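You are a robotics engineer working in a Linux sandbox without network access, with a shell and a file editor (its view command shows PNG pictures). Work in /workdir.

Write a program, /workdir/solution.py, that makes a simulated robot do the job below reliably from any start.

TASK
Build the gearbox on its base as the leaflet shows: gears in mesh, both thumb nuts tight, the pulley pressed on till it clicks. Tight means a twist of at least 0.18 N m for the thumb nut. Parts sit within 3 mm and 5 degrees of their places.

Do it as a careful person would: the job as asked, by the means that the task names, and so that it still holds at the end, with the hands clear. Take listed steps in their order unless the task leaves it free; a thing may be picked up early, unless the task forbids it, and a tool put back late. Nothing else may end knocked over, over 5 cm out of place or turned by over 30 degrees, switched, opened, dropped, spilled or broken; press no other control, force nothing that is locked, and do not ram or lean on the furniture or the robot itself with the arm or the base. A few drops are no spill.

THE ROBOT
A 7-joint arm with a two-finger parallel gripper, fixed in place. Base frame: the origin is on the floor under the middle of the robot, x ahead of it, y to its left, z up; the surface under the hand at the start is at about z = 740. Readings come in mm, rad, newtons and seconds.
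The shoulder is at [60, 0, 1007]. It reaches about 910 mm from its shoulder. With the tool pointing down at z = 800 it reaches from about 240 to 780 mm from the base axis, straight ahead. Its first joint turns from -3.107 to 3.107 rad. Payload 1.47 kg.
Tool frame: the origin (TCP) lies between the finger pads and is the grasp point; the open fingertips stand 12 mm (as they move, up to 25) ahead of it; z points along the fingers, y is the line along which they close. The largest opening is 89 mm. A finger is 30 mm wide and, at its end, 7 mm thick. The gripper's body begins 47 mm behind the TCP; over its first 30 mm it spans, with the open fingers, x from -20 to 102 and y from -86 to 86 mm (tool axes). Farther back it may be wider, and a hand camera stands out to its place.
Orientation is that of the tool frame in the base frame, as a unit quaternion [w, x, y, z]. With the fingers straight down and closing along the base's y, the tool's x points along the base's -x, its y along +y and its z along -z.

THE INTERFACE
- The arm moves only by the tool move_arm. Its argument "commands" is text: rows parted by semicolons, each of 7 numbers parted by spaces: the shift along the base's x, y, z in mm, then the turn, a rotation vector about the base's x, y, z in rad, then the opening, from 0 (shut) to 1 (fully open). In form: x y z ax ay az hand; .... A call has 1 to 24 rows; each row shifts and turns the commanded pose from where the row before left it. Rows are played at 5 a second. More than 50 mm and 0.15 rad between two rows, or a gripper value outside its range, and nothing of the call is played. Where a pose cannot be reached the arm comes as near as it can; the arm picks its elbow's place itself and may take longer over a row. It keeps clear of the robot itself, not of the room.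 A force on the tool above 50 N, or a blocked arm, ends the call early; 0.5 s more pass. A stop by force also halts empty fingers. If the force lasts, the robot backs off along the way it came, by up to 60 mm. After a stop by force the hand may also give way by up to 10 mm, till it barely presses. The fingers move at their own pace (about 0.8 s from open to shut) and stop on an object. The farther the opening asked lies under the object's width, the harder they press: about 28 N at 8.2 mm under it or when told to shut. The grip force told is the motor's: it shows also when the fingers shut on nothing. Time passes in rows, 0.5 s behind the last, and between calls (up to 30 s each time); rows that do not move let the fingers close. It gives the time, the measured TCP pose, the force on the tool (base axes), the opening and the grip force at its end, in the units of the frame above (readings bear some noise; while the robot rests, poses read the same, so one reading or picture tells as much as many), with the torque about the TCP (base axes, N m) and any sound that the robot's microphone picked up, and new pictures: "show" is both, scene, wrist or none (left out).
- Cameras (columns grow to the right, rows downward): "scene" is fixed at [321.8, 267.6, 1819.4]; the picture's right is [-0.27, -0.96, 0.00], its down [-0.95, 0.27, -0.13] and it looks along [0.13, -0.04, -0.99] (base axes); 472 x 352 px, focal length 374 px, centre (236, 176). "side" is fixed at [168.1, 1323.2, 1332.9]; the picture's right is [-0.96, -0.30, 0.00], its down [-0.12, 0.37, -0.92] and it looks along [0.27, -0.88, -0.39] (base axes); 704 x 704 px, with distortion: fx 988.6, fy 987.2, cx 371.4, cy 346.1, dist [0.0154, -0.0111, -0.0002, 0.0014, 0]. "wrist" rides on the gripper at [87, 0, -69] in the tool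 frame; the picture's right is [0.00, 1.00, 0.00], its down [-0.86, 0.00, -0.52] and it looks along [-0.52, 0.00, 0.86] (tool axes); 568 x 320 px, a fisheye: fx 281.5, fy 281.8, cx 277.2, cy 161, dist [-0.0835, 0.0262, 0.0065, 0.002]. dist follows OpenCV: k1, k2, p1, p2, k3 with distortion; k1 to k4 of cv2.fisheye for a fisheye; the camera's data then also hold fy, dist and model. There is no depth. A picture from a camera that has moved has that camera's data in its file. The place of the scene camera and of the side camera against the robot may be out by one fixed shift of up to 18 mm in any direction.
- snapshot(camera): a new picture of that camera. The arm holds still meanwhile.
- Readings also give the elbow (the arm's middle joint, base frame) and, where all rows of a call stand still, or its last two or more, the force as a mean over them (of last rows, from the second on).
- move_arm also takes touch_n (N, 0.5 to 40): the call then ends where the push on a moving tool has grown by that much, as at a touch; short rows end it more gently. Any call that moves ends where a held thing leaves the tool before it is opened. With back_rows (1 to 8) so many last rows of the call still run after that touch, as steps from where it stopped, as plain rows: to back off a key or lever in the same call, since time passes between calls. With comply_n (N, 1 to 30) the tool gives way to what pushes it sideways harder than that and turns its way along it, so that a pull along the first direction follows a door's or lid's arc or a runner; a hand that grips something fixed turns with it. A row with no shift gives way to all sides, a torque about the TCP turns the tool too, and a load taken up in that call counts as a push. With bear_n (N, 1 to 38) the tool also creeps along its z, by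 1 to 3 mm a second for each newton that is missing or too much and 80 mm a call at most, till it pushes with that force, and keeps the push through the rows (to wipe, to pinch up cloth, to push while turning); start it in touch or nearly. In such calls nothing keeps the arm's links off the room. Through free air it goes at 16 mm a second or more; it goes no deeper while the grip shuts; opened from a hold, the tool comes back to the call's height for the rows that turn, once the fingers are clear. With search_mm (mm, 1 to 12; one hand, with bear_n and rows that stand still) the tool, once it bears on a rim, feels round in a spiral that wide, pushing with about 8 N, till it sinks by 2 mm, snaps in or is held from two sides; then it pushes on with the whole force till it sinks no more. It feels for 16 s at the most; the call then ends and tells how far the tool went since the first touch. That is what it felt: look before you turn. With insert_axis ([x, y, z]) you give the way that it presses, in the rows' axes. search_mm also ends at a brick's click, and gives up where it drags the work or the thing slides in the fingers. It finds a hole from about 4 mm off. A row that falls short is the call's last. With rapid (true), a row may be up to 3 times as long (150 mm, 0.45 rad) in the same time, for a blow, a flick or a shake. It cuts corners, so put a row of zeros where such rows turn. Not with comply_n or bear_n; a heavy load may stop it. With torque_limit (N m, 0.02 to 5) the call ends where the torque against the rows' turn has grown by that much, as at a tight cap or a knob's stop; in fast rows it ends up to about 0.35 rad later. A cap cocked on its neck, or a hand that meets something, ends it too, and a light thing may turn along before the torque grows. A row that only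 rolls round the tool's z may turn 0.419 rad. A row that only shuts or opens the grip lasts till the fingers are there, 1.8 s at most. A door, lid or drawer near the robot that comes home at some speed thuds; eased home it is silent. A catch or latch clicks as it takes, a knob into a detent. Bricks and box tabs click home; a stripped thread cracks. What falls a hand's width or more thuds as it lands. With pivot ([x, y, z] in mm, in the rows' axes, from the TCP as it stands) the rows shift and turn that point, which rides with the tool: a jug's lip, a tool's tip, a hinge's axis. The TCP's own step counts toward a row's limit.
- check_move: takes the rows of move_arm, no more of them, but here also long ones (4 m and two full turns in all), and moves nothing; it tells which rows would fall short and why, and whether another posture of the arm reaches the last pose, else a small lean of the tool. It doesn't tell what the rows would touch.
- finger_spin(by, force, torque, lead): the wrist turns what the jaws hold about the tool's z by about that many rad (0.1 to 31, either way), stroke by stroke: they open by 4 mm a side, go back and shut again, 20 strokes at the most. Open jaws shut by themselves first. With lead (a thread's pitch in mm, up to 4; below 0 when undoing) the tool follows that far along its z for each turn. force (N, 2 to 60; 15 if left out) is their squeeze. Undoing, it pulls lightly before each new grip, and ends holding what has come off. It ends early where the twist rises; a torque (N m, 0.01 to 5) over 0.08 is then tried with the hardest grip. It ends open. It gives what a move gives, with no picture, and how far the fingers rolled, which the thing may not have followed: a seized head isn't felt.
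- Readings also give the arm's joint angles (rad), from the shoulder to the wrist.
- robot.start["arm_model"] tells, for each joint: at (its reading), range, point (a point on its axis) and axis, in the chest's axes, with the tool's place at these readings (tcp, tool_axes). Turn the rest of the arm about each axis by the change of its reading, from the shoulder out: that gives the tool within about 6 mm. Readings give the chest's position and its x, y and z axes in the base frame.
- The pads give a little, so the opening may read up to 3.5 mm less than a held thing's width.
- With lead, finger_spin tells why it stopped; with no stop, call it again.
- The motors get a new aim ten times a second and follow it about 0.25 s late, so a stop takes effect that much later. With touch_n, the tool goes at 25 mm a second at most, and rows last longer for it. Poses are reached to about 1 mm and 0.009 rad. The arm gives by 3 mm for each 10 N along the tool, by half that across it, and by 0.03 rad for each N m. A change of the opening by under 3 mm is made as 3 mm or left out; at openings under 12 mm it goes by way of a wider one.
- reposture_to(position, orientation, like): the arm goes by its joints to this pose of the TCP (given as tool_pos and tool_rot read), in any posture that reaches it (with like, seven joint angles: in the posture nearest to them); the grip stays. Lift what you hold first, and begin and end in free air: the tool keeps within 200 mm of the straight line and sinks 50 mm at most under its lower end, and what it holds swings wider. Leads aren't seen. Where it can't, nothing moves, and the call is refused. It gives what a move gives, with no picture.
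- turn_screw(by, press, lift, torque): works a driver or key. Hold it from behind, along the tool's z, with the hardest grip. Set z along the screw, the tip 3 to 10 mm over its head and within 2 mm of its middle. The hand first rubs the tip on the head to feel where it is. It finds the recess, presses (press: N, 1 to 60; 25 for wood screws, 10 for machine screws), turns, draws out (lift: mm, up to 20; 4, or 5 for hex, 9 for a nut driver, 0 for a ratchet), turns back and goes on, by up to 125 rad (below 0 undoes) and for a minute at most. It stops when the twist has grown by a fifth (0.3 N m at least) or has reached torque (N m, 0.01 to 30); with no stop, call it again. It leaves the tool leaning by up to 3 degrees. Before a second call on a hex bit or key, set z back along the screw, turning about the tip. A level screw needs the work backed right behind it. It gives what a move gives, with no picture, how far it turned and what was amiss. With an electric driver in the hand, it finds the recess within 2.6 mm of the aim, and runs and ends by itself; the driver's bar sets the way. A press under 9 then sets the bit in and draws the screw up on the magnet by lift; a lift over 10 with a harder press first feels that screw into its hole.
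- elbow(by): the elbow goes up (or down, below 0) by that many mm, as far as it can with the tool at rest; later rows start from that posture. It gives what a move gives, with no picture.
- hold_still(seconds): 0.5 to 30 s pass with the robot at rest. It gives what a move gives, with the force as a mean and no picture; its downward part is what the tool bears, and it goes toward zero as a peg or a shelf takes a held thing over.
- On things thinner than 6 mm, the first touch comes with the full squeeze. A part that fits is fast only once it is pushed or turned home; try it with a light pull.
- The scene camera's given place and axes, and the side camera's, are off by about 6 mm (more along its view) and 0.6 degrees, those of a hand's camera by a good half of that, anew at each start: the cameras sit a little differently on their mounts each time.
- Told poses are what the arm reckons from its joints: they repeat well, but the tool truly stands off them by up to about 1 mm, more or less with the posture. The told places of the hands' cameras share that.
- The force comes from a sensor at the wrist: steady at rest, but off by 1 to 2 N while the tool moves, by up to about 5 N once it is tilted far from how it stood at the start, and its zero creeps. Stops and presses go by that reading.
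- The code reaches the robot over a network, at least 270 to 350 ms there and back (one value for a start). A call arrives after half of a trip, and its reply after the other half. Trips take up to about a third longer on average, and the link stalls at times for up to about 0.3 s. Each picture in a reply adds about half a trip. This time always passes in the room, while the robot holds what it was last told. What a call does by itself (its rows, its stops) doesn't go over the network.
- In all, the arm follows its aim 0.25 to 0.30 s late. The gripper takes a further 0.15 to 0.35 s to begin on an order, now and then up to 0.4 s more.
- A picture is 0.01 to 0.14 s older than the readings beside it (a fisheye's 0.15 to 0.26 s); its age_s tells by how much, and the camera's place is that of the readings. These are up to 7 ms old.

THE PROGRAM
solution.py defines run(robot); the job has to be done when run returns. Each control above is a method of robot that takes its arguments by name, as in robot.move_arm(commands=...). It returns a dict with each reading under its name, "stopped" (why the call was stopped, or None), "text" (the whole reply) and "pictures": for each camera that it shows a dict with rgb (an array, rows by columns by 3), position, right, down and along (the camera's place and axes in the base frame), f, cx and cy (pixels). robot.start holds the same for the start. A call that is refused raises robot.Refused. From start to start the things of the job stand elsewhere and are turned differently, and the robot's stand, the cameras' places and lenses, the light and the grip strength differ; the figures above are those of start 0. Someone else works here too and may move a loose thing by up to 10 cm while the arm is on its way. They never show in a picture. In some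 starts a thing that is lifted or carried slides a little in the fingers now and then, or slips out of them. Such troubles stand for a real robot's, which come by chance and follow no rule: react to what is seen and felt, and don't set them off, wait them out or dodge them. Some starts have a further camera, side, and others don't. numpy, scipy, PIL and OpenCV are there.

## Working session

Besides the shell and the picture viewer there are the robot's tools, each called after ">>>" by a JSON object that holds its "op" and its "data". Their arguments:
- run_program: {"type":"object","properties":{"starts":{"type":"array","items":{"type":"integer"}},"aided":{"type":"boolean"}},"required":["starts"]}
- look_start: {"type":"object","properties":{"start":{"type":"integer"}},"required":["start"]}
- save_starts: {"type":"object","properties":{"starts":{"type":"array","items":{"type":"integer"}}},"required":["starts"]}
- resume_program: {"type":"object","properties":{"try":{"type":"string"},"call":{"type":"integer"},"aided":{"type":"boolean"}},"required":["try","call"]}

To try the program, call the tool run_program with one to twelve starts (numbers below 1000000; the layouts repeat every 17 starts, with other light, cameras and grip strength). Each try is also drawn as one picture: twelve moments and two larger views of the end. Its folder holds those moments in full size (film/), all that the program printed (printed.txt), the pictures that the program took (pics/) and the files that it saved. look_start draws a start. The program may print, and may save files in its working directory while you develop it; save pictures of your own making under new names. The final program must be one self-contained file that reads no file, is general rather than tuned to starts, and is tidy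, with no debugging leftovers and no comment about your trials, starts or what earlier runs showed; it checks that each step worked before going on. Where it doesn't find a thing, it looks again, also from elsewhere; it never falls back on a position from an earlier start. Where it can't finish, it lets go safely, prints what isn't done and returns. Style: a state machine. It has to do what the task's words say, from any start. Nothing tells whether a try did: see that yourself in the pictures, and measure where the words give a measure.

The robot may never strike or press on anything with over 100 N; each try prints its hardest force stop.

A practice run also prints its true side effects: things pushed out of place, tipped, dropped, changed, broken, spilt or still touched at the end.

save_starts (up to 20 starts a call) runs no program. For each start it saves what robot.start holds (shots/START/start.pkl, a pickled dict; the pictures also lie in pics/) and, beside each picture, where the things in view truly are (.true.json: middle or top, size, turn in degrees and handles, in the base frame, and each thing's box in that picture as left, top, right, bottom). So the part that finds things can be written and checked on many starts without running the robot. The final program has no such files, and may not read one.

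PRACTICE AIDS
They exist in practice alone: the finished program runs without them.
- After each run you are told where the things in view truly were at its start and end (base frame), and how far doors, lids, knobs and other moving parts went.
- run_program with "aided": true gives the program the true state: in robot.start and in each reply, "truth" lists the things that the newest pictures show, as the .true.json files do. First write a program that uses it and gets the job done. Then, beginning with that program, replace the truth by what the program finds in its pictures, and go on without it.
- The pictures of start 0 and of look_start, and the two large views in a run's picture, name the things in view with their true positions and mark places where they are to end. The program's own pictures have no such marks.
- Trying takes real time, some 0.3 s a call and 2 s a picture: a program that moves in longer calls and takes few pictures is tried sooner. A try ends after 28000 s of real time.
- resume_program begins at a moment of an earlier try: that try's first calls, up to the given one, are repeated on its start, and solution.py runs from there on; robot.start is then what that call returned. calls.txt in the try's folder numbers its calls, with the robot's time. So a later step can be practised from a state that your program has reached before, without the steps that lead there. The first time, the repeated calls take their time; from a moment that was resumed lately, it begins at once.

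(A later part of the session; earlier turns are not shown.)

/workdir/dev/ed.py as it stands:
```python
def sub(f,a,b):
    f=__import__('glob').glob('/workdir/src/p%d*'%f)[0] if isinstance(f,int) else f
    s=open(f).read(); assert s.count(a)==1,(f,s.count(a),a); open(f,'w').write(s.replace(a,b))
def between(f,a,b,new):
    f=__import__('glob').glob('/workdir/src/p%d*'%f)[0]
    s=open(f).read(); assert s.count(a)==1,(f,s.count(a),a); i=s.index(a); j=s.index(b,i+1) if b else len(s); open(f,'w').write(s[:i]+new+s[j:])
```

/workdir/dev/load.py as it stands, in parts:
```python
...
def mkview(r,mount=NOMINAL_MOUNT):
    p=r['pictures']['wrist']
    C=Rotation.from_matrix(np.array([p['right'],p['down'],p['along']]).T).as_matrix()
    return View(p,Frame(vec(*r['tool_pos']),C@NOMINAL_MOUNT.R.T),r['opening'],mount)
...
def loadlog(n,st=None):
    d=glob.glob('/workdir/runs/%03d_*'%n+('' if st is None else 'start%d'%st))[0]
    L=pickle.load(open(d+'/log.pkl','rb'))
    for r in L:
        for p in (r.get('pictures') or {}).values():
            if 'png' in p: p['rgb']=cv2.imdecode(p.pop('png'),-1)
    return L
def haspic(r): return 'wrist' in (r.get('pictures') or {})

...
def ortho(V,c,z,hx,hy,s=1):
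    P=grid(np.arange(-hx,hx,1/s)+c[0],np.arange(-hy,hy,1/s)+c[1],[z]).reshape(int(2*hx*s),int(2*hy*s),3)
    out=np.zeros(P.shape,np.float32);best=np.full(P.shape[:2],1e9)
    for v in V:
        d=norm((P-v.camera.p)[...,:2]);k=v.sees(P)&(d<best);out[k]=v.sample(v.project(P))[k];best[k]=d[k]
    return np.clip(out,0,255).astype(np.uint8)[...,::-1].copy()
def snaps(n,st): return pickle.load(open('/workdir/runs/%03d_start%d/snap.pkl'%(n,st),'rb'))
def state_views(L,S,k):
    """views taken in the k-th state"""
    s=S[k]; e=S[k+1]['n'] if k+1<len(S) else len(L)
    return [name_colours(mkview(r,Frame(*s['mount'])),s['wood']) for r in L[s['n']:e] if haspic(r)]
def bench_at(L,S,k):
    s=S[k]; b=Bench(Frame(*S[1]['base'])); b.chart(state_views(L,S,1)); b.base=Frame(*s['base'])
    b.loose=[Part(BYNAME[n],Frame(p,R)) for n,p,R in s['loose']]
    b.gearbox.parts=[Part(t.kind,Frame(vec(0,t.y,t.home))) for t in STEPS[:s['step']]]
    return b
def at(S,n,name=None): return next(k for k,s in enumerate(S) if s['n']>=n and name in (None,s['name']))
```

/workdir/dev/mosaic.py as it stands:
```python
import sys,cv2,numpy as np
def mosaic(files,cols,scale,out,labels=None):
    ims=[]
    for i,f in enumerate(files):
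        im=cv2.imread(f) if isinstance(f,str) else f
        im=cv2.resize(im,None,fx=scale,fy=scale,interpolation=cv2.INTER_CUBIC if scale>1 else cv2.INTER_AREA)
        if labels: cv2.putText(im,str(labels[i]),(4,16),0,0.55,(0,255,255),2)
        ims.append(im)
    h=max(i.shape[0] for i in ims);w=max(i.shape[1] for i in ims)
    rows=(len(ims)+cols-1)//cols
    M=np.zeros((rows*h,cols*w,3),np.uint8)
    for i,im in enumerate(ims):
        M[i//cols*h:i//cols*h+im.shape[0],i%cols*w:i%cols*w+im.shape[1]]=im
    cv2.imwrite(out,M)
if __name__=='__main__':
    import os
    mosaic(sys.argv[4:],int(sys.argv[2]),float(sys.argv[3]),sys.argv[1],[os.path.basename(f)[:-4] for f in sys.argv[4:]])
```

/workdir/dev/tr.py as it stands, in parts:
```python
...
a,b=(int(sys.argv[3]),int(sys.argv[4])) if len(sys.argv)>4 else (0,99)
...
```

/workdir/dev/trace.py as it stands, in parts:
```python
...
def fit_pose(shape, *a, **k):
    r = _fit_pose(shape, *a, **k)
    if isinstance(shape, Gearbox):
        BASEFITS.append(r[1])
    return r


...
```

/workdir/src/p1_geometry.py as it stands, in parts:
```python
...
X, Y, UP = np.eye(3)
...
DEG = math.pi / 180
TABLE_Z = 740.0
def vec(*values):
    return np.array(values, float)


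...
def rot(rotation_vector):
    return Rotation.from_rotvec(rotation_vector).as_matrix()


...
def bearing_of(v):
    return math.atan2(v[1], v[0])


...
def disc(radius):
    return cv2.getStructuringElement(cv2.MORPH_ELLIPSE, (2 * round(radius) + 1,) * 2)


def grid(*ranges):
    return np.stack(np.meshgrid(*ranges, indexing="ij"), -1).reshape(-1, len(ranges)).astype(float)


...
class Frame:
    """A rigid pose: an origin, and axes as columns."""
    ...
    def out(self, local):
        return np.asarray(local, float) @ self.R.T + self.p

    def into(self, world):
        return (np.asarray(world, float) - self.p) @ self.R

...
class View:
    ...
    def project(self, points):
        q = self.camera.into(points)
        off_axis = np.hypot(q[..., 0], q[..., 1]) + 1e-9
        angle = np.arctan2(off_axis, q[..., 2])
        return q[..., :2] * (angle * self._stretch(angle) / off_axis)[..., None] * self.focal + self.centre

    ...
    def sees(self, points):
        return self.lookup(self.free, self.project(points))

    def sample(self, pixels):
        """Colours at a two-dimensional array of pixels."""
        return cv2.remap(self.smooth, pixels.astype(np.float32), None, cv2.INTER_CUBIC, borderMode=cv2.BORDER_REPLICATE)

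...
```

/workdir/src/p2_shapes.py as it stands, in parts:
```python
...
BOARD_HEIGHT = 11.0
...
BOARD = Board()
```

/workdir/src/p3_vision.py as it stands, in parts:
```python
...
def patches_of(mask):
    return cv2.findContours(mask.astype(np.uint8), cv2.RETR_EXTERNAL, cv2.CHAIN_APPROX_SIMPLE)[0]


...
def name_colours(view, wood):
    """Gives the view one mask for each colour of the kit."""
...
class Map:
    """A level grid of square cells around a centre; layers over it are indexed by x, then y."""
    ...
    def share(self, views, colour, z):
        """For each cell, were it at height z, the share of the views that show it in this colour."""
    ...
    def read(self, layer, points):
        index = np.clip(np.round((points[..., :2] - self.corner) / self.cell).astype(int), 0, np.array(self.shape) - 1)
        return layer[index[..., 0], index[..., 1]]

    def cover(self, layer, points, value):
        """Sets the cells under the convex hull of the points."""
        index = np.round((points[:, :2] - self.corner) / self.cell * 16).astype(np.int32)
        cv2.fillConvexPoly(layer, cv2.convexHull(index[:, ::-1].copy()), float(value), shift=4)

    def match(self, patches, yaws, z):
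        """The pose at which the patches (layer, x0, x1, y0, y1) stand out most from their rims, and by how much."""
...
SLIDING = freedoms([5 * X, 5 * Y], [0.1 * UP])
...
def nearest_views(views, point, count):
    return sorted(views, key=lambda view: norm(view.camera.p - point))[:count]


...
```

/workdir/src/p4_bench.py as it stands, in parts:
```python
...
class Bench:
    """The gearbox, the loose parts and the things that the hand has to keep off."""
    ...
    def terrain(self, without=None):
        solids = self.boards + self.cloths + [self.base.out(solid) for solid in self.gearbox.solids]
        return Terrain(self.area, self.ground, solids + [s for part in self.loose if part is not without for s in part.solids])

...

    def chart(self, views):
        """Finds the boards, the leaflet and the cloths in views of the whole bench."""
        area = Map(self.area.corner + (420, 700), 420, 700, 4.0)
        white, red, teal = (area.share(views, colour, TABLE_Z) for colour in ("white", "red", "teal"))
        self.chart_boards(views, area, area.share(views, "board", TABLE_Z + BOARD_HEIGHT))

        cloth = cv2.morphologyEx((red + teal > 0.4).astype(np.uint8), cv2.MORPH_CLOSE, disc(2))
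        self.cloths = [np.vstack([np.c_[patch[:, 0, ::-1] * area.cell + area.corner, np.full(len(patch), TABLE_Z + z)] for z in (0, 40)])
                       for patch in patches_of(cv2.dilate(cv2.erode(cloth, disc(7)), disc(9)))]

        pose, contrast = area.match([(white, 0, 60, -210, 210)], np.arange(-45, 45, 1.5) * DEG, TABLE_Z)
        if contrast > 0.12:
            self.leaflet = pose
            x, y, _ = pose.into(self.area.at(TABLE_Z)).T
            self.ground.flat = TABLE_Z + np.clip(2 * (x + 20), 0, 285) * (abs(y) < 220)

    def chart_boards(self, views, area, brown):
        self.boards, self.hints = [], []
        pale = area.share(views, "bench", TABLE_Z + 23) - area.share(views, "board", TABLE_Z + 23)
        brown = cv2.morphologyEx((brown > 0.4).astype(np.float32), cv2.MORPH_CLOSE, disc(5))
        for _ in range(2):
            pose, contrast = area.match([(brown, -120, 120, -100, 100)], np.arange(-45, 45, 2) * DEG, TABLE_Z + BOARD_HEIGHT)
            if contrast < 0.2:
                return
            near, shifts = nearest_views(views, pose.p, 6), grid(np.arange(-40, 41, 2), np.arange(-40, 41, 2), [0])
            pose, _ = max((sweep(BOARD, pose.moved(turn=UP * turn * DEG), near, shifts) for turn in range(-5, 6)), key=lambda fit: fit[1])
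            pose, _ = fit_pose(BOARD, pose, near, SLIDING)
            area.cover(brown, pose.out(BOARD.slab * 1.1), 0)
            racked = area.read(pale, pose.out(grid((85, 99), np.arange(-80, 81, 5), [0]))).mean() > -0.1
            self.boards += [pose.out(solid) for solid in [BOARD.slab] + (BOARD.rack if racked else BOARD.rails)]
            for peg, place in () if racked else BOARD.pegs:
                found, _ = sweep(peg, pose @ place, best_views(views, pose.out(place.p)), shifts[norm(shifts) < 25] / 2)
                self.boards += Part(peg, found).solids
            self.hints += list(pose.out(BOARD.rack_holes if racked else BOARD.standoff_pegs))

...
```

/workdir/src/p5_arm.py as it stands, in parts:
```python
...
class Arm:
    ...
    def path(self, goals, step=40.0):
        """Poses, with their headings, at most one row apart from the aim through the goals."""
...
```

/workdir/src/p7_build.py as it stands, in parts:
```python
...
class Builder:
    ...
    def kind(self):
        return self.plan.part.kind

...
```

View /workdir/runs/025_start125/film.png

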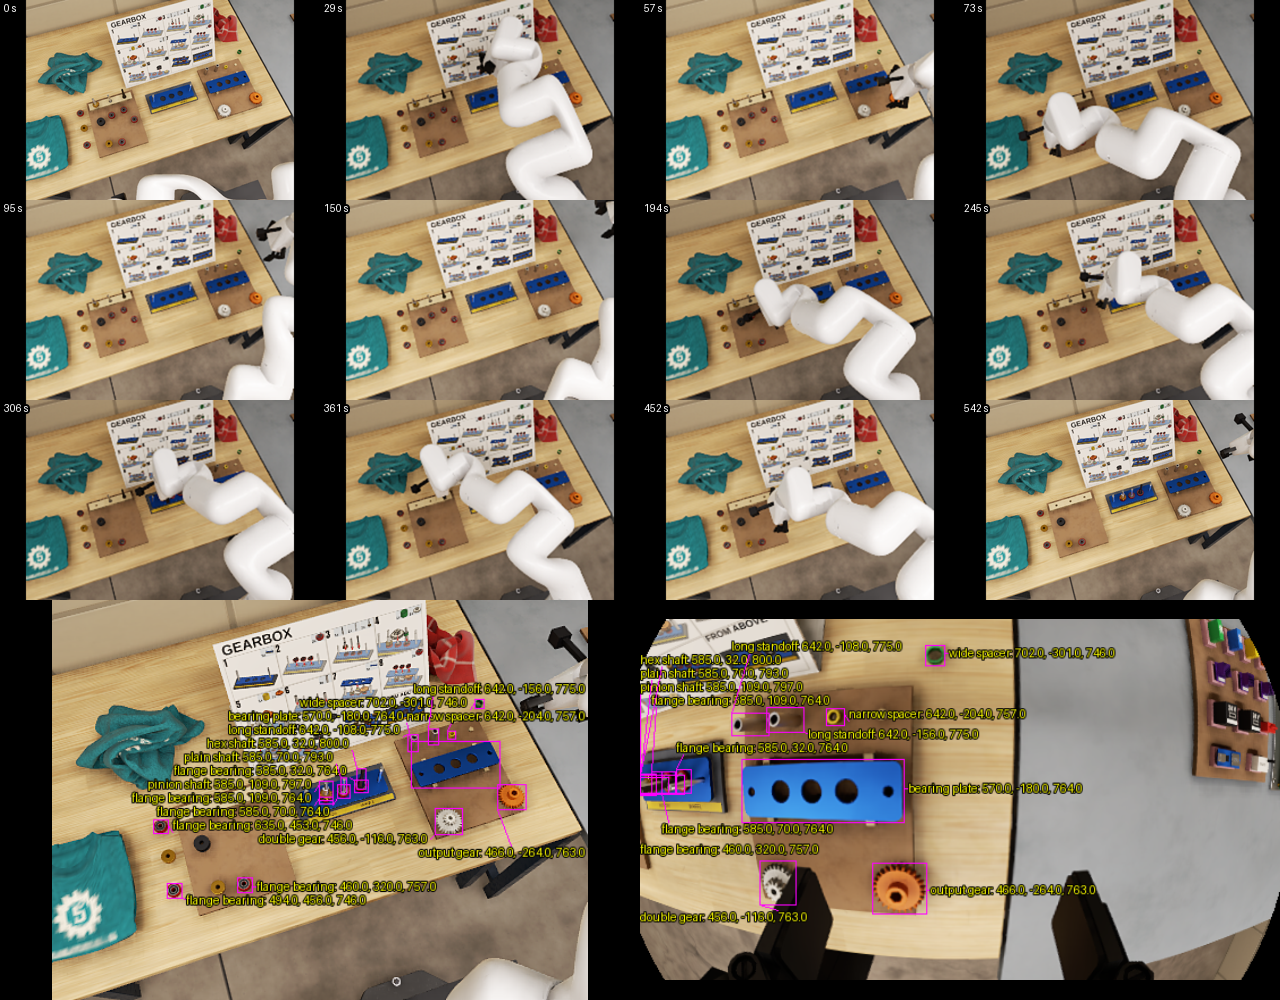

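```bash
cd /workdir; cat dev/tr.py; head -30 runs/025_start125/trace.txt | cut -c1-250
cat > dev/t1.py <<'E'
from load import *
ims=[]
for st,n in ((125,129),(152,120)):
    L=loadlog(25,st);S=snaps(25,st);k=at(S,n,'choose')
    b=bench_at(L,S,k)
    print(st,b.base.p,'leaflet',b.leaflet and (b.leaflet.p,b.leaflet.yaw/DEG))
    for p in b.loose: print('  ',p.kind.name,p.centre,round(p.pose.tilt/DEG))
    t=b.terrain()
    V=state_views(L,S,1)
    o=ortho(V,b.base.p,TABLE_Z,420,700,1)
    h=np.clip((t.heights-TABLE_Z)*2.5,0,255).astype(np.uint8)[:840,:1400]
    e=cv2.Canny(h,10,20)>0
    o[e]=(255,0,255)
    ims.append(o[::-1,::-1].copy())
cv2.imwrite('/workdir/view/a.png',cv2.resize(np.vstack(ims),None,fx=.85,fy=.85,interpolation=cv2.INTER_AREA))
E
cd dev; export OMP_NUM_THREADS=1 OPENBLAS_NUM_THREADS=1; python3 t1.py
```

```text
import sys,glob,re
# tr.py run start [from_step to_step] : condensed trace
f=glob.glob('/workdir/runs/%03d_start%s/trace.txt'%(int(sys.argv[1]),sys.argv[2]))[0]
a,b=(int(sys.argv[3]),int(sys.argv[4])) if len(sys.argv)>4 else (0,99)
skip=set(sys.argv[5].split(',')) if len(sys.argv)>5 else {'carry','release','advance'}
run=0
for l in open(f):
    w=l.split()
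    try: s=int(w[2])
    except: print(l.rstrip()[:200]); continue
    if not a<=s<=b: continue
    if w[3] in('insert','hop','mesh'):
        run+=1
        if run>5 and ('HOP' in l or 'MESH' in l or 'INSERT' in l): continue
    else:
        if run>5: print('   ...',run,'insert/hop/mesh')
        run=0
    if w[3] in skip and 'EXC' not in l and '{' not in l: continue
    print(re.sub(r' +',' ',l.rstrip())[:260])
    0 #0    0 calibrate  ->SURVEY base [584.9  70.3 762.1] mount [0.5 4.2 6.2] J[ 1.1  0.6 -1.1  1.9  0.6  1.   1.3]  
   44 #15   0 survey     ->CHOOSE missing []   cpu33
   95 #33   0 choose     ->MEASUR flange bearing [-50.1 177.8  -4.6] T0 s0.80 J3 -0.4  
   95 #33   0 measure    EXC Bumped() None [ 0.2 -0.4  0.3] 88.9
  127 #34   0 recover    ->SEARCH last [  27.8 -405.3  255.2]  
  132 #37   0 search     EXC Bumped() None [-0.2 -0.3 -0.1] 88.9
  133 #38   0 recover    ->SEARCH last [  26.3 -404.2  263.6]  
  136 #41   0 search     EXC Bumped() None [ 0.1 -0.3 -0.2] 88.9
  138 #42   0 recover    ->SEARCH last [  23.8 -403.3  269.6]  
  141 #45   0 search     EXC Bumped() None [ 0.1 -0.4  0. ] 88.9
  142 #46   0 recover    ->SEARCH last [  21.7 -402.9  276. ]  
  146 #49   0 search     EXC Bumped() None [ 0.1 -0.5  0. ] 88.9
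  147 #50   0 recover    ->SEARCH last [  20.  -402.   280.4]  
  150 #53   0 search     ->CHOOSE missing []   
  167 #58   0 choose     ->MEASUR flange bearing [-50.  177.6  -4.6] T0 s0.80 J3 -0.5  
  176 #60   0 measure    ->APPROA flange bearing [-50.1 177.6  -4.6] T0 s0.78 c1.9 w28 sl0 h90 t0 o38.0 True |true [ 0.3 -0.2 -0.5] T0  
  186 #63   0 approach   ->GRASP shift [ 0.2 -0.2  0. ] 0.65/T10/z751.6 0.76/T0/z751.0  
  190 #64   0 grasp      ->CARRY opening 28.1 F[ 0.2 -0.3  0.1]  
  196 #67   0 carry      ->ALIGN   
  199 #68   0 align      ->INSERT dheld [0. 0. 0.] dbase [ 0.4 -0.2  0. ]/0.75 turn 0.0 [ 0.   0.2 -0.1]0/0.52 [0.  0.5 2.1]0/0.28 |true [0.5 0.5 0.2] T0  
  199 #68   0 insert     ->RELEAS h -4.7/-4.9 F[ 0.3 -0.1  0.2] off[0. 0. 0.] turn 0.0 stops 0  
  204 #69   0 release    ->VERIFY   
  209 #72   0 verify     ->ADVANC z 0.4 s0.87 views 0 |true [0.1 0.2 0.4] T0  
  209 #72   0 advance    ->CHOOSE   
  209 #72   1 choose     ->MEASUR flange bearing [ -4.3 261.   -4.6] T0 s0.80 J3 -0.1  
  209 #72   1 measure    ->APPROA flange bearing [ -4.2 260.9  -4.6] T0 s0.86 c1.9 w28 sl0 h140 t0 o38.0 True |true [ 0.  -0.2 -0.5] T0  
  216 #74   1 approach   ->GRASP shift [0.3 0.3 0. ] 0.66/T10/z751.8 0.74/T0/z751.0  
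  221 #75   1 grasp      ->CARRY opening 27.7 F[ 0.6 -0.6  0.1]  
  226 #78   1 carry      ->ALIGN   
  230 #79   1 align      ->INSERT dheld [0. 0. 0.] dbase [-0.   0.1  0. ]/0.82 turn 0.0 [ 0.   0.2 -0.2]0/0.78 [0.  0.2 2.3]0/0.32 |true [ 0.3 -0.3  0.1] T0  
125 [584.94  70.41 762.15] leaflet (array([ 536.85, -593.73,  740.  ]), 0.0)
   bearing plate [ 569.88 -180.03  764.24] 0
   output gear [ 466.01 -264.26  763.  ] 0
   flange bearing [494.2  455.66 746.5 ] 0
   flange bearing [459.89 320.   757.5 ] 0
   flange bearing [634.65 453.75 746.5 ] 0
   wide spacer [ 701.95 -300.36  746.  ] 0
   narrow spacer [ 641.89 -203.67  757.  ] 0
   thumb nut [468.8  369.98 758.5 ] 0
   thumb nut [565.6  451.57 747.5 ] 0
   double gear [ 455.95 -116.46  763.  ] 0
   pulley [567.77 379.35 758.5 ] 0
   long standoff [ 642.21 -155.56  775.  ] 0
   long standoff [ 642.17 -107.69  775.  ] 0
152 [485.17 -30.43 762.65] leaflet (array([ 369.25, -694.29,  740.  ]), 1.5)
   bearing plate [ 469.37 -280.75  764.09] 0
   output gear [ 465.88 -436.79  752.  ] 0
   flange bearing [366.39 253.33 757.5 ] 0
   flange bearing [360.28 159.07 757.5 ] 0
   flange bearing [414.45 202.3  757.5 ] 0
   wide spacer [ 583.94 -340.54  749.  ] 90
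   narrow spacer [ 542.74 -224.42  757.  ] 0
   thumb nut [539.38 347.38 747.5 ] 0
   thumb nut [372.27 334.43 747.5 ] 0
   double gear [ 368.49 -247.08  763.  ] 0
   pulley [482.21 177.39 758.5 ] 0
   long standoff [ 523.98 -188.61  775.  ] 0
   long standoff [ 541.97 -256.23  775.  ] 0
```

View /workdir/view/a.png

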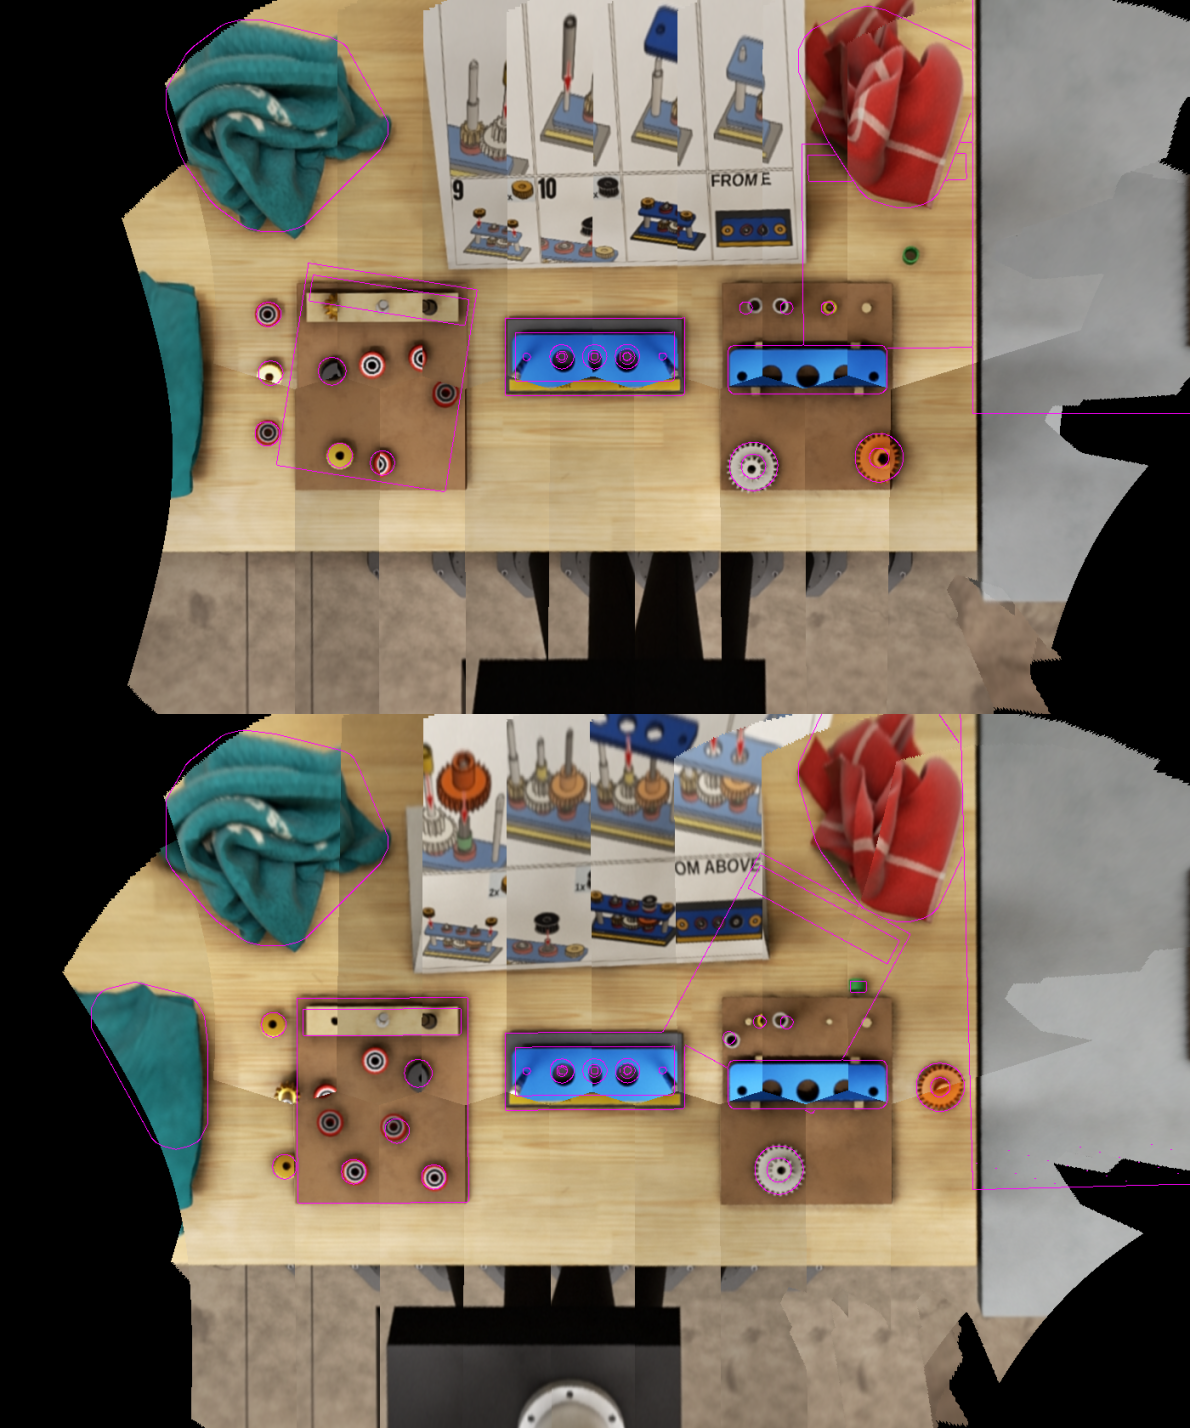

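```bash
cd /workdir; ls runs | tr '\n' ' '; cat dev/det1.py
cat > dev/t2.py <<'E'
from load import *
import os,re
for d in sorted(glob.glob('/workdir/runs/0*_start*')):
    n,st=map(int,re.findall(r'(\d+)_start(\d+)',d)[0])
    if n<17 or not os.path.exists(d+'/snap.pkl'): continue
    L=loadlog(n,st);S=snaps(n,st)
    V=state_views(L,S,1); base=Frame(*S[1]['base'])
    def med(P):
        c=[]
        for v in nearest_views(V,P.mean(0),4):
            k=v.sees(P)
            if k.any(): c.append(v.sample(v.project(P)[None])[0][k])
        return np.median(np.vstack(c),0)
    w=med(base.out(grid(np.arange(-150,-60,5),np.arange(-90,91,5),[-22])))
    w0=S[1]['wood']
    lg=lambda w:np.log([(w[0]+6)/(w[1]+6),(w[1]+6)/(w[2]+6)])
    b=Bench(base);b.chart(V)
    print(n,st,'used',w0.round(),lg(w0),'true',w.round(),lg(w),'leaf',b.leaflet and (base.into(b.leaflet.p)[:2].round(),round(b.leaflet.yaw/DEG)))
E
cd dev; export OMP_NUM_THREADS=1 OPENBLAS_NUM_THREADS=1; python3 t2.py
```

```text
002_start16 003_start16 004_start17 004_start18 004_start19 005_start10 005_start11 005_start12 005_start3 005_start33 005_start4 005_start5 005_start7 005_start8 005_start9 006_start16 007_start16 008_start16 009_start16 010_start16 011_start16 012_start16 013_start16 014_start0 015_start0 015_start11 015_start7 016_start1 016_start10 016_start12 016_start13 016_start14 016_start2 016_start3 016_start4 016_start5 016_start6 016_start8 016_start9 017_start0 017_start3 017_start4 017_start5 018_start10 018_start34 018_start39 018_start8 019_start1 019_start12 019_start2 019_start6 020_start11 020_start13 020_start14 020_start9 024_start107 024_start130 024_start141 024_start155 025_start103 025_start106 025_start111 025_start115 025_start125 025_start133 025_start151 025_start152 from load import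 *
from multiprocessing import Pool
KINDS=[s.kind for s in STEPS]
def job(a):
    n,st=a
    cv2.setNumThreads(1)
    if n<15:
        b,V=survey(st);w=wood_colour(V)
        for v in V: name_colours(v,w)
    else:
        L=loadlog(n,st);S=snaps(n,st);k=at(S,0,'survey');V=state_views(L,S,k);b=Frame(*S[k]['base']);del L
    t=time.time();o=[]
    B=Bench(b);B.chart(V);t1=time.time()
    B.take_stock(V,KINDS,b.p,330,560,LIKELY);T=truth(st);t2=time.time()
    for p in B.loose:
        m=sorted([x for x in T if x['name']==p.kind.name],key=lambda x:norm(p.centre-x['centre']))
        e=norm(p.centre-m[0]['centre']) if m else 0; tl=round(p.pose.tilt/DEG)
        if p.score<.5 or e>2.5 or tl>3: o.append(p.kind.name[:9]+' %.2f'%p.score+(f' ERR{e:.0f}' if e>2.5 else '')+(f" T{tl}/{m[0]['tilt'] if m else '?'}" if tl>3 or m and m[0]['tilt']>3 else ''))
    miss=B.missing(KINDS);N=len(B.loose)
    if 'ghost' in sys.argv:
        B.take_stock(V,KINDS+list(dict.fromkeys(KINDS)),b.p,330,560,.28)
        o.append('GHOSTS '+' '.join(f"{p.kind.name}:{p.score:.2f}T{p.pose.tilt/DEG:.0f}@{np.round(p.centre-b.p)}" for p in B.loose[N:]))
    return f'{n}/{st} t={t1-t:.0f}+{t2-t1:.0f} MISSING {[k.name for k in miss]} '+', '.join(o)
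if __name__=='__main__':
    A=[tuple(map(int,a.split('/'))) for a in sys.argv[1:] if '/' in a]
    for r in Pool(2).imap(job,A): print(r,flush=True)
17 0 used [244. 224. 167.] [0.08 0.28] true [221. 203. 152.] [0.08 0.28] leaf (array([188.,  22.]), -10)
17 3 used [216. 196. 146.] [0.1  0.29] true [205. 185. 137.] [0.1  0.29] leaf (array([160.,   8.]), 3)
17 4 used [203. 186. 143.] [0.09 0.25] true [208. 190. 145.] [0.09 0.26] leaf (array([192., -13.]), -4)
17 5 used [224. 201. 154.] [0.11 0.26] true [225. 201. 152.] [0.11 0.27] leaf (array([172.,  -4.]), 9)
18 10 used [245. 227. 177.] [0.07 0.24] true [215. 198. 151.] [0.08 0.26] leaf (array([168.,  23.]), -2)
18 34 used [229. 211. 165.] [0.08 0.24] true [220. 201. 156.] [0.08 0.25] leaf (array([192.,  24.]), -9)
18 39 used [173. 156. 118.] [0.1  0.27] true [184. 165. 125.] [0.1  0.27] leaf (array([ 344., -664.]), 2)
18 8 used [202. 178. 130.] [0.12 0.3 ] true [196. 172. 125.] [0.12 0.3 ] leaf (array([212.,  20.]), -10)
19 1 used [207. 182. 129.] [0.12 0.33] true [219. 190. 130.] [0.14 0.37] leaf (array([188., -24.]), 0)
19 12 used [236. 217. 164.] [0.08 0.27] true [222. 202. 148.] [0.09 0.3 ] leaf (array([148.,   3.]), -2)
19 2 used [208. 187. 135.] [0.1  0.32] true [210. 186. 129.] [0.12 0.35] leaf (array([212.,   9.]), -4)
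19 6 used [232. 210. 168.] [0.09 0.22] true [220. 197. 152.] [0.11 0.25] leaf (array([104., -36.]), 0)
20 11 used [201. 174. 132.] [0.14 0.27] true [211. 181. 134.] [0.15 0.29] leaf (array([156.,  12.]), 3)
20 13 used [222. 208. 171.] [0.06 0.19] true [203. 187. 150.] [0.08 0.21] leaf (array([152., -26.]), 4)
20 14 used [222. 199. 158.] [0.1  0.22] true [216. 192. 151.] [0.11 0.24] leaf (array([164.,  -4.]), 7)
20 9 used [181. 160. 117.] [0.12 0.3 ] true [192. 168. 119.] [0.13 0.33] leaf (array([148.,  -1.]), 3)
24 107 used [200. 197. 150.] [0.02 0.26] true [174. 171. 129.] [0.02 0.27] leaf (array([172.,  -0.]), 9)
24 130 used [221. 194. 140.] [0.13 0.31] true [220. 191. 137.] [0.14 0.32] leaf (array([156.,  11.]), 3)
24 141 used [213. 205. 158.] [0.04 0.25] true [200. 192. 149.] [0.04 0.25] leaf (array([172.,  -4.]), 9)
24 155 used [231. 212. 165.] [0.08 0.25] true [243. 221. 169.] [0.09 0.26] leaf (array([212.,  10.]), -4)
25 103 used [237. 207. 154.] [0.13 0.29] true [222. 193. 139.] [0.14 0.31] leaf (array([188., -24.]), 0)
25 106 used [242. 232. 184.] [0.04 0.23] true [232. 222. 175.] [0.04 0.23] leaf (array([192., -12.]), -4)
25 111 used [226. 211. 166.] [0.07 0.23] true [209. 193. 151.] [0.07 0.24] leaf (array([148.,  -1.]), 2)
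25 115 used [246. 218. 162.] [0.11 0.29] true [238. 207. 147.] [0.13 0.33] leaf (array([152., -24.]), 4)
25 125 used [208. 185. 139.] [0.11 0.28] true [200. 176. 127.] [0.12 0.31] leaf (array([ -51., -664.]), 0)
25 133 used [216. 186. 134.] [0.15 0.32] true [207. 175. 122.] [0.16 0.35] leaf (array([164.,  -4.]), 7)
25 151 used [224. 199. 139.] [0.11 0.35] true [202. 176. 118.] [0.13 0.38] leaf (array([188.,  27.]), -9)
25 152 used [229. 205. 154.] [0.11 0.28] true [205. 182. 133.] [0.12 0.3 ] leaf (array([-119., -663.]), 2)
```

```bash
cd /workdir; cat >> dev/load.py <<'E'
def all_runs(least=17):
    import os,re
    out=[]
    for d in sorted(glob.glob('/workdir/runs/0*_start*')):
        n,st=map(int,re.findall(r'(\d+)_start(\d+)',d)[0])
        if n>=least and os.path.exists(d+'/snap.pkl'): out.append((n,st))
    return out
def first_survey(n,st):
    """(base, coloured views) of a run's first survey, cached"""
    import os
    f='/workdir/dev/cache/s%d_%d.pkl'%(n,st)
    if not os.path.exists(f):
        os.makedirs('/workdir/dev/cache',exist_ok=True)
        L=loadlog(n,st);S=snaps(n,st);k=at(S,0,'survey');s=S[k]
        pickle.dump((s['base'],s['mount'],s['wood'],[r for r in L[s['n']:S[k+1]['n']] if haspic(r)]),open(f,'wb'))
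    b,m,w,R=pickle.load(open(f,'rb'))
    return Frame(*b),[name_colours(mkview(r,Frame(*m)),w) for r in R]
E
cat > dev/t3.py <<'E'
from load import *
ims=[]
for n,st in ((25,125),(25,152),(18,39),(25,103)):
    b,V=first_survey(n,st)
    area=Map(b.p,420,700,4.0)
    w=area.share(V,'white',TABLE_Z);br=area.share(V,'board',TABLE_Z+11);be=area.share(V,'bench',TABLE_Z)
    ims.append(cv2.resize((np.dstack([w,be*.5,br])*255).astype(np.uint8)[::-1,::-1],None,fx=1.8,fy=1.8))
cv2.imwrite('/workdir/view/a.png',np.vstack([np.hstack(ims[:2]),np.hstack(ims[2:])]))
E
cd dev; export OMP_NUM_THREADS=1 OPENBLAS_NUM_THREADS=1; python3 t3.py
```

```text
(no output)
```

View /workdir/view/a.png

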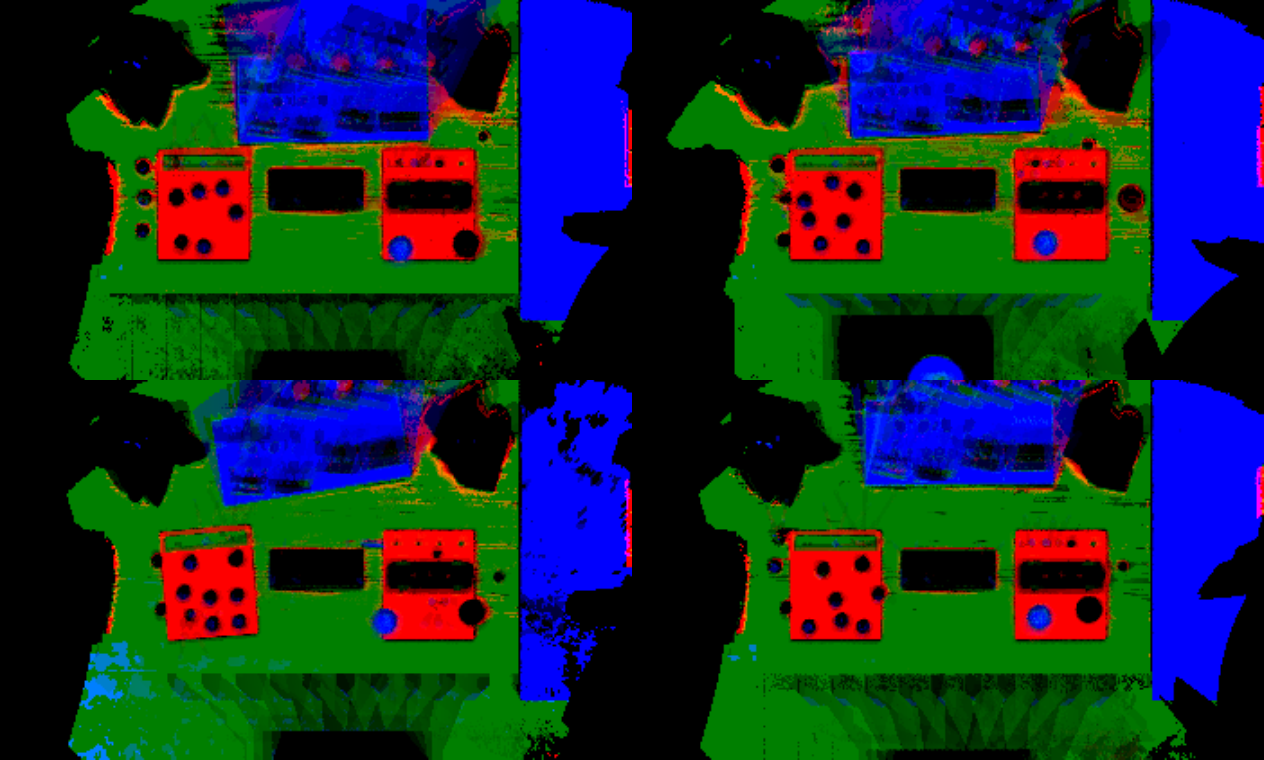

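```bash
cd /workdir; cat > dev/e.py <<'E'
from ed import *
between(4,'    def chart(self, views):','            near, shifts = nearest_views(views, pose.p, 6)','''    def chart(self, views):
        """Finds the boards, the leaflet and the cloths in views of the whole bench."""
        self.chart_boards(views)
        self.chart_leaflet(views)
        area = Map(self.base.p, 420, 700, 4.0)
        cloth = area.share(views, "red", TABLE_Z) + area.share(views, "teal", TABLE_Z) > 0.4
        cloth = cv2.morphologyEx(cloth.astype(np.uint8), cv2.MORPH_CLOSE, disc(2))
        self.cloths = [np.vstack([np.c_[patch[:, 0, ::-1] * area.cell + area.corner, np.full(len(patch), TABLE_Z + z)] for z in (0, 40)])
                       for patch in patches_of(cv2.dilate(cv2.erode(cloth, disc(7)), disc(9)))]

    def chart_leaflet(self, views):
        """The leaflet stands behind the base and leans back."""
        area = Map(self.base.p + 200 * X, 200, 400, 4.0)
        paper = area.share(views, "steel", TABLE_Z) - area.share(views, "bench", TABLE_Z)
        pose, contrast = area.match([(paper, 0, 60, -210, 210)], np.arange(-30, 30, 1.0) * DEG, TABLE_Z)
        if contrast > 0.25:
            self.leaflet = pose
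            x, y, _ = pose.into(self.area.at(TABLE_Z)).T
            self.ground.flat = TABLE_Z + np.clip(2 * (x + 20), 0, 285) * (abs(y) < 220)

    def chart_boards(self, views):
        self.boards, self.hints = [], []
        area = Map(self.base.p, 250, 560, 4.0)
        brown, brown_higher = (area.share(views, "board", TABLE_Z + z) - area.share(views, "bench", TABLE_Z + z) for z in (BOARD_HEIGHT, 23))
        for _ in range(2):
            pose, contrast = area.match([(brown, -120, 120, -100, 100)], np.arange(-45, 45, 2) * DEG, TABLE_Z + BOARD_HEIGHT)
            if contrast < 0.6:
                return
''')
sub(4,'area.cover(brown, pose.out(BOARD.slab * 1.1), 0)','area.cover(brown, pose.out(BOARD.slab * 1.1), -1)')
sub(4,'racked = area.read(pale, pose.out(grid((85, 99), np.arange(-80, 81, 5), [0]))).mean() > -0.1','racked = area.read(brown_higher, pose.out(grid((85, 99), np.arange(-80, 81, 5), [0]))).mean() < 0.1')
E
cd dev; cat ed.py; python3 e.py; grep -n "near, shifts" ../src/p4*.py
cat > chart0.py <<'E'
from load import *
from multiprocessing import Pool
om=Map.match
def job(a):
    cv2.setNumThreads(1)
    C=[]
    def m(self,*x):
        r=om(self,*x);C.append(round(float(r[1]),2));return r
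    Map.match=m
    b,V=first_survey(*a);B=Bench(b);B.chart(V);o=''
    for i,s in enumerate(B.boards):
        if len(s)==8 and np.ptp(s[:,0])>200:
            c=s.mean(0);yaw=bearing_of(s[4]-s[0]);f=Frame(vec(*c[:2],751),rot(UP*yaw))
            o+=' | %s %.1f s%.2f %s'%(b.into(c)[:2].round(),yaw/DEG,fit_pose(BOARD,f,nearest_views(V,c,6),SLIDING)[1],'rack' if np.ptp(B.boards[i+1][:,1])>100 else 'pegs')
    return (a[1]%17,'%s %s'%(a,C)+o+' leaf %s'%(B.leaflet and (b.into(B.leaflet.p)[:2].round().tolist(),round(B.leaflet.yaw/DEG)),)+' cl%d'%len(B.cloths))
if __name__=='__main__':
    for r in sorted(Pool(2).map(job,all_runs(int(sys.argv[1]) if len(sys.argv)>1 else 17))): print(*r)
E
export OMP_NUM_THREADS=1 OPENBLAS_NUM_THREADS=1; time python3 chart0.py
```

```text
def sub(f,a,b):
    f=__import__('glob').glob('/workdir/src/p%d*'%f)[0] if isinstance(f,int) else f
    s=open(f).read(); assert s.count(a)==1,(f,s.count(a),a); open(f,'w').write(s.replace(a,b))
def between(f,a,b,new):
    f=__import__('glob').glob('/workdir/src/p%d*'%f)[0]
    s=open(f).read(); assert s.count(a)==1,(f,s.count(a),a); i=s.index(a); j=s.index(b,i+1) if b else len(s); open(f,'w').write(s[:i]+new+s[j:])
95:            near, shifts = nearest_views(views, pose.p, 6), grid(np.arange(-40, 41, 2), np.arange(-40, 41, 2), [0])
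96:            pose, _ = max((sweep(BOARD, pose.moved(turn=UP * turn * DEG), near, shifts) for turn in range(-5, 6)), key=lambda fit: fit[1])
0 (17, 0) [1.21, 1.11, 0.75] | [-37. 249.] -0.3 s0.48 rack | [ -34. -250.] -0.4 s0.55 pegs leaf ([188.0, 22.0], -10) cl2
0 (18, 34) [1.15, 1.13, 0.72] | [-35. 250.] 0.1 s0.57 rack | [ -35. -250.] 0.0 s0.67 pegs leaf ([192.0, 20.0], -9) cl2
1 (19, 1) [1.1, 1.04, 0.71] | [-35. 250.] 0.2 s0.62 rack | [ -35. -250.] 0.1 s0.70 pegs leaf ([180.0, -24.0], -1) cl2
1 (25, 103) [1.18, 1.14, 0.71] | [-35. 250.] 0.1 s0.57 rack | [ -35. -250.] 0.0 s0.68 pegs leaf ([188.0, -28.0], 0) cl2
2 (19, 2) [0.96, 0.9, 0.7] | [-37. 249.] -0.3 s0.54 rack | [ -33. -250.] -0.1 s0.58 pegs leaf ([204.0, 9.0], -5) cl3
2 (24, 155) [1.21, 1.15, 0.78] | [-32. 250.] 0.4 s0.47 rack | [ -37. -250.] 0.2 s0.50 pegs leaf ([212.0, 10.0], -5) cl2
3 (17, 3) [1.15, 1.1, 0.76] | [-35. 250.] 0.0 s0.49 rack | [ -35. -250.] 0.1 s0.54 pegs leaf ([160.0, 12.0], 2) cl2
4 (17, 4) [1.28, 1.22, 0.75] | [-32. 251.] 0.2 s0.48 rack | [ -36. -250.] 0.2 s0.50 pegs leaf ([192.0, -13.0], -5) cl2
4 (25, 106) [1.3, 1.15, 0.78] | [-35. 250.] 0.1 s0.69 rack | [ -35. -250.] 0.0 s0.73 pegs leaf ([192.0, -8.0], -5) cl2
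5 (17, 5) [1.2, 1.11, 0.71] | [-30. 238.] 4.6 s0.63 rack | [ -35. -250.] -0.0 s0.63 pegs leaf ([172.0, 0.0], 9) cl2
5 (18, 39) [1.2, 1.16, 0.78] | [-30. 239.] 4.6 s0.60 rack | [ -35. -250.] -0.0 s0.57 pegs leaf ([172.0, 0.0], 9) cl2
5 (24, 107) [1.24, 1.15, 0.74] | [-29. 238.] 4.7 s0.50 rack | [ -35. -250.] 0.2 s0.48 pegs leaf ([172.0, -0.0], 9) cl2
5 (24, 141) [1.23, 1.17, 0.75] | [-30. 238.] 4.5 s0.52 rack | [ -35. -250.] 0.0 s0.53 pegs leaf ([172.0, 0.0], 9) cl3
6 (19, 6) [1.26, 1.11, 0.62] | [-35. 250.] 0.1 s0.65 rack | [ -35. -250.] 0.0 s0.65 pegs leaf ([108.0, -36.0], 1) cl2
6 (25, 125) [1.08, 0.87, 0.56] | [-34. 250.] 0.2 s0.65 rack | [ -36. -250.] 0.3 s0.63 pegs leaf ([104.0, -36.0], 0) cl2
8 (18, 8) [1.24, 1.23, 0.81] | [ -48. -236.] -2.7 s0.57 pegs | [-35. 250.] 0.1 s0.58 rack leaf ([212.0, 16.0], -10) cl2
9 (20, 9) [1.08, 1.04, 0.66] | [-31. 246.] 1.2 s0.54 rack | [ -36. -250.] 0.3 s0.57 pegs leaf ([148.0, 7.0], 2) cl2
9 (25, 111) [1.2, 1.14, 0.7] | [-31. 246.] 1.2 s0.59 rack | [ -36. -250.] 0.2 s0.61 pegs leaf ([148.0, -1.0], 2) cl3
10 (18, 10) [1.17, 1.12, 0.69] | [ -36. -250.] 0.2 s0.55 pegs | [-33. 250.] 0.3 s0.49 rack leaf ([168.0, 27.0], -3) cl2
11 (20, 11) [1.16, 1.13, 0.73] | [-35. 249.] -0.0 s0.60 rack | [ -56. -247.] -1.2 s0.67 pegs leaf ([156.0, 12.0], 3) cl2
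11 (24, 130) [1.15, 1.13, 0.7] | [-32. 250.] 0.2 s0.53 rack | [ -56. -246.] -0.9 s0.56 pegs leaf ([156.0, 15.0], 3) cl2
12 (19, 12) [1.22, 1.17, 0.73] | [-26. 245.] -1.4 s0.51 rack | [ -36. -250.] 0.3 s0.49 pegs leaf ([148.0, 3.0], -2) cl2
13 (20, 13) [1.25, 1.25, 0.49] | [ -43. -241.] -3.5 s0.45 pegs | [-32. 250.] 0.2 s0.41 rack leaf ([152.0, -22.0], 5) cl2
13 (25, 115) [1.06, 0.93, 0.55] | [-35. 250.] -0.0 s0.57 rack | [ -40. -241.] -4.0 s0.60 pegs leaf ([148.0, -20.0], 3) cl2
14 (20, 14) [1.19, 1.03, 0.68] | [-35. 250.] 0.0 s0.58 rack | [ -35. -251.] -0.1 s0.61 pegs leaf ([164.0, -4.0], 7) cl2
14 (25, 133) [1.04, 0.94, 0.66] | [-35. 250.] 0.1 s0.59 rack | [ -35. -250.] 0.1 s0.59 pegs leaf ([160.0, -0.0], 6) cl2
15 (25, 151) [1.07, 0.83, 0.62] | [-34. 250.] 0.3 s0.65 rack | [ -25. -232.] 4.9 s0.63 pegs leaf ([184.0, 31.0], -11) cl2
16 (25, 152) [1.05, 1.01, 0.65] | [-33. 250.] 0.3 s0.53 rack | [ -37. -251.] 0.3 s0.58 pegs leaf ([120.0, 15.0], 1) cl3
real	1m9.545s
user	1m59.614s
sys	0m4.679s
```

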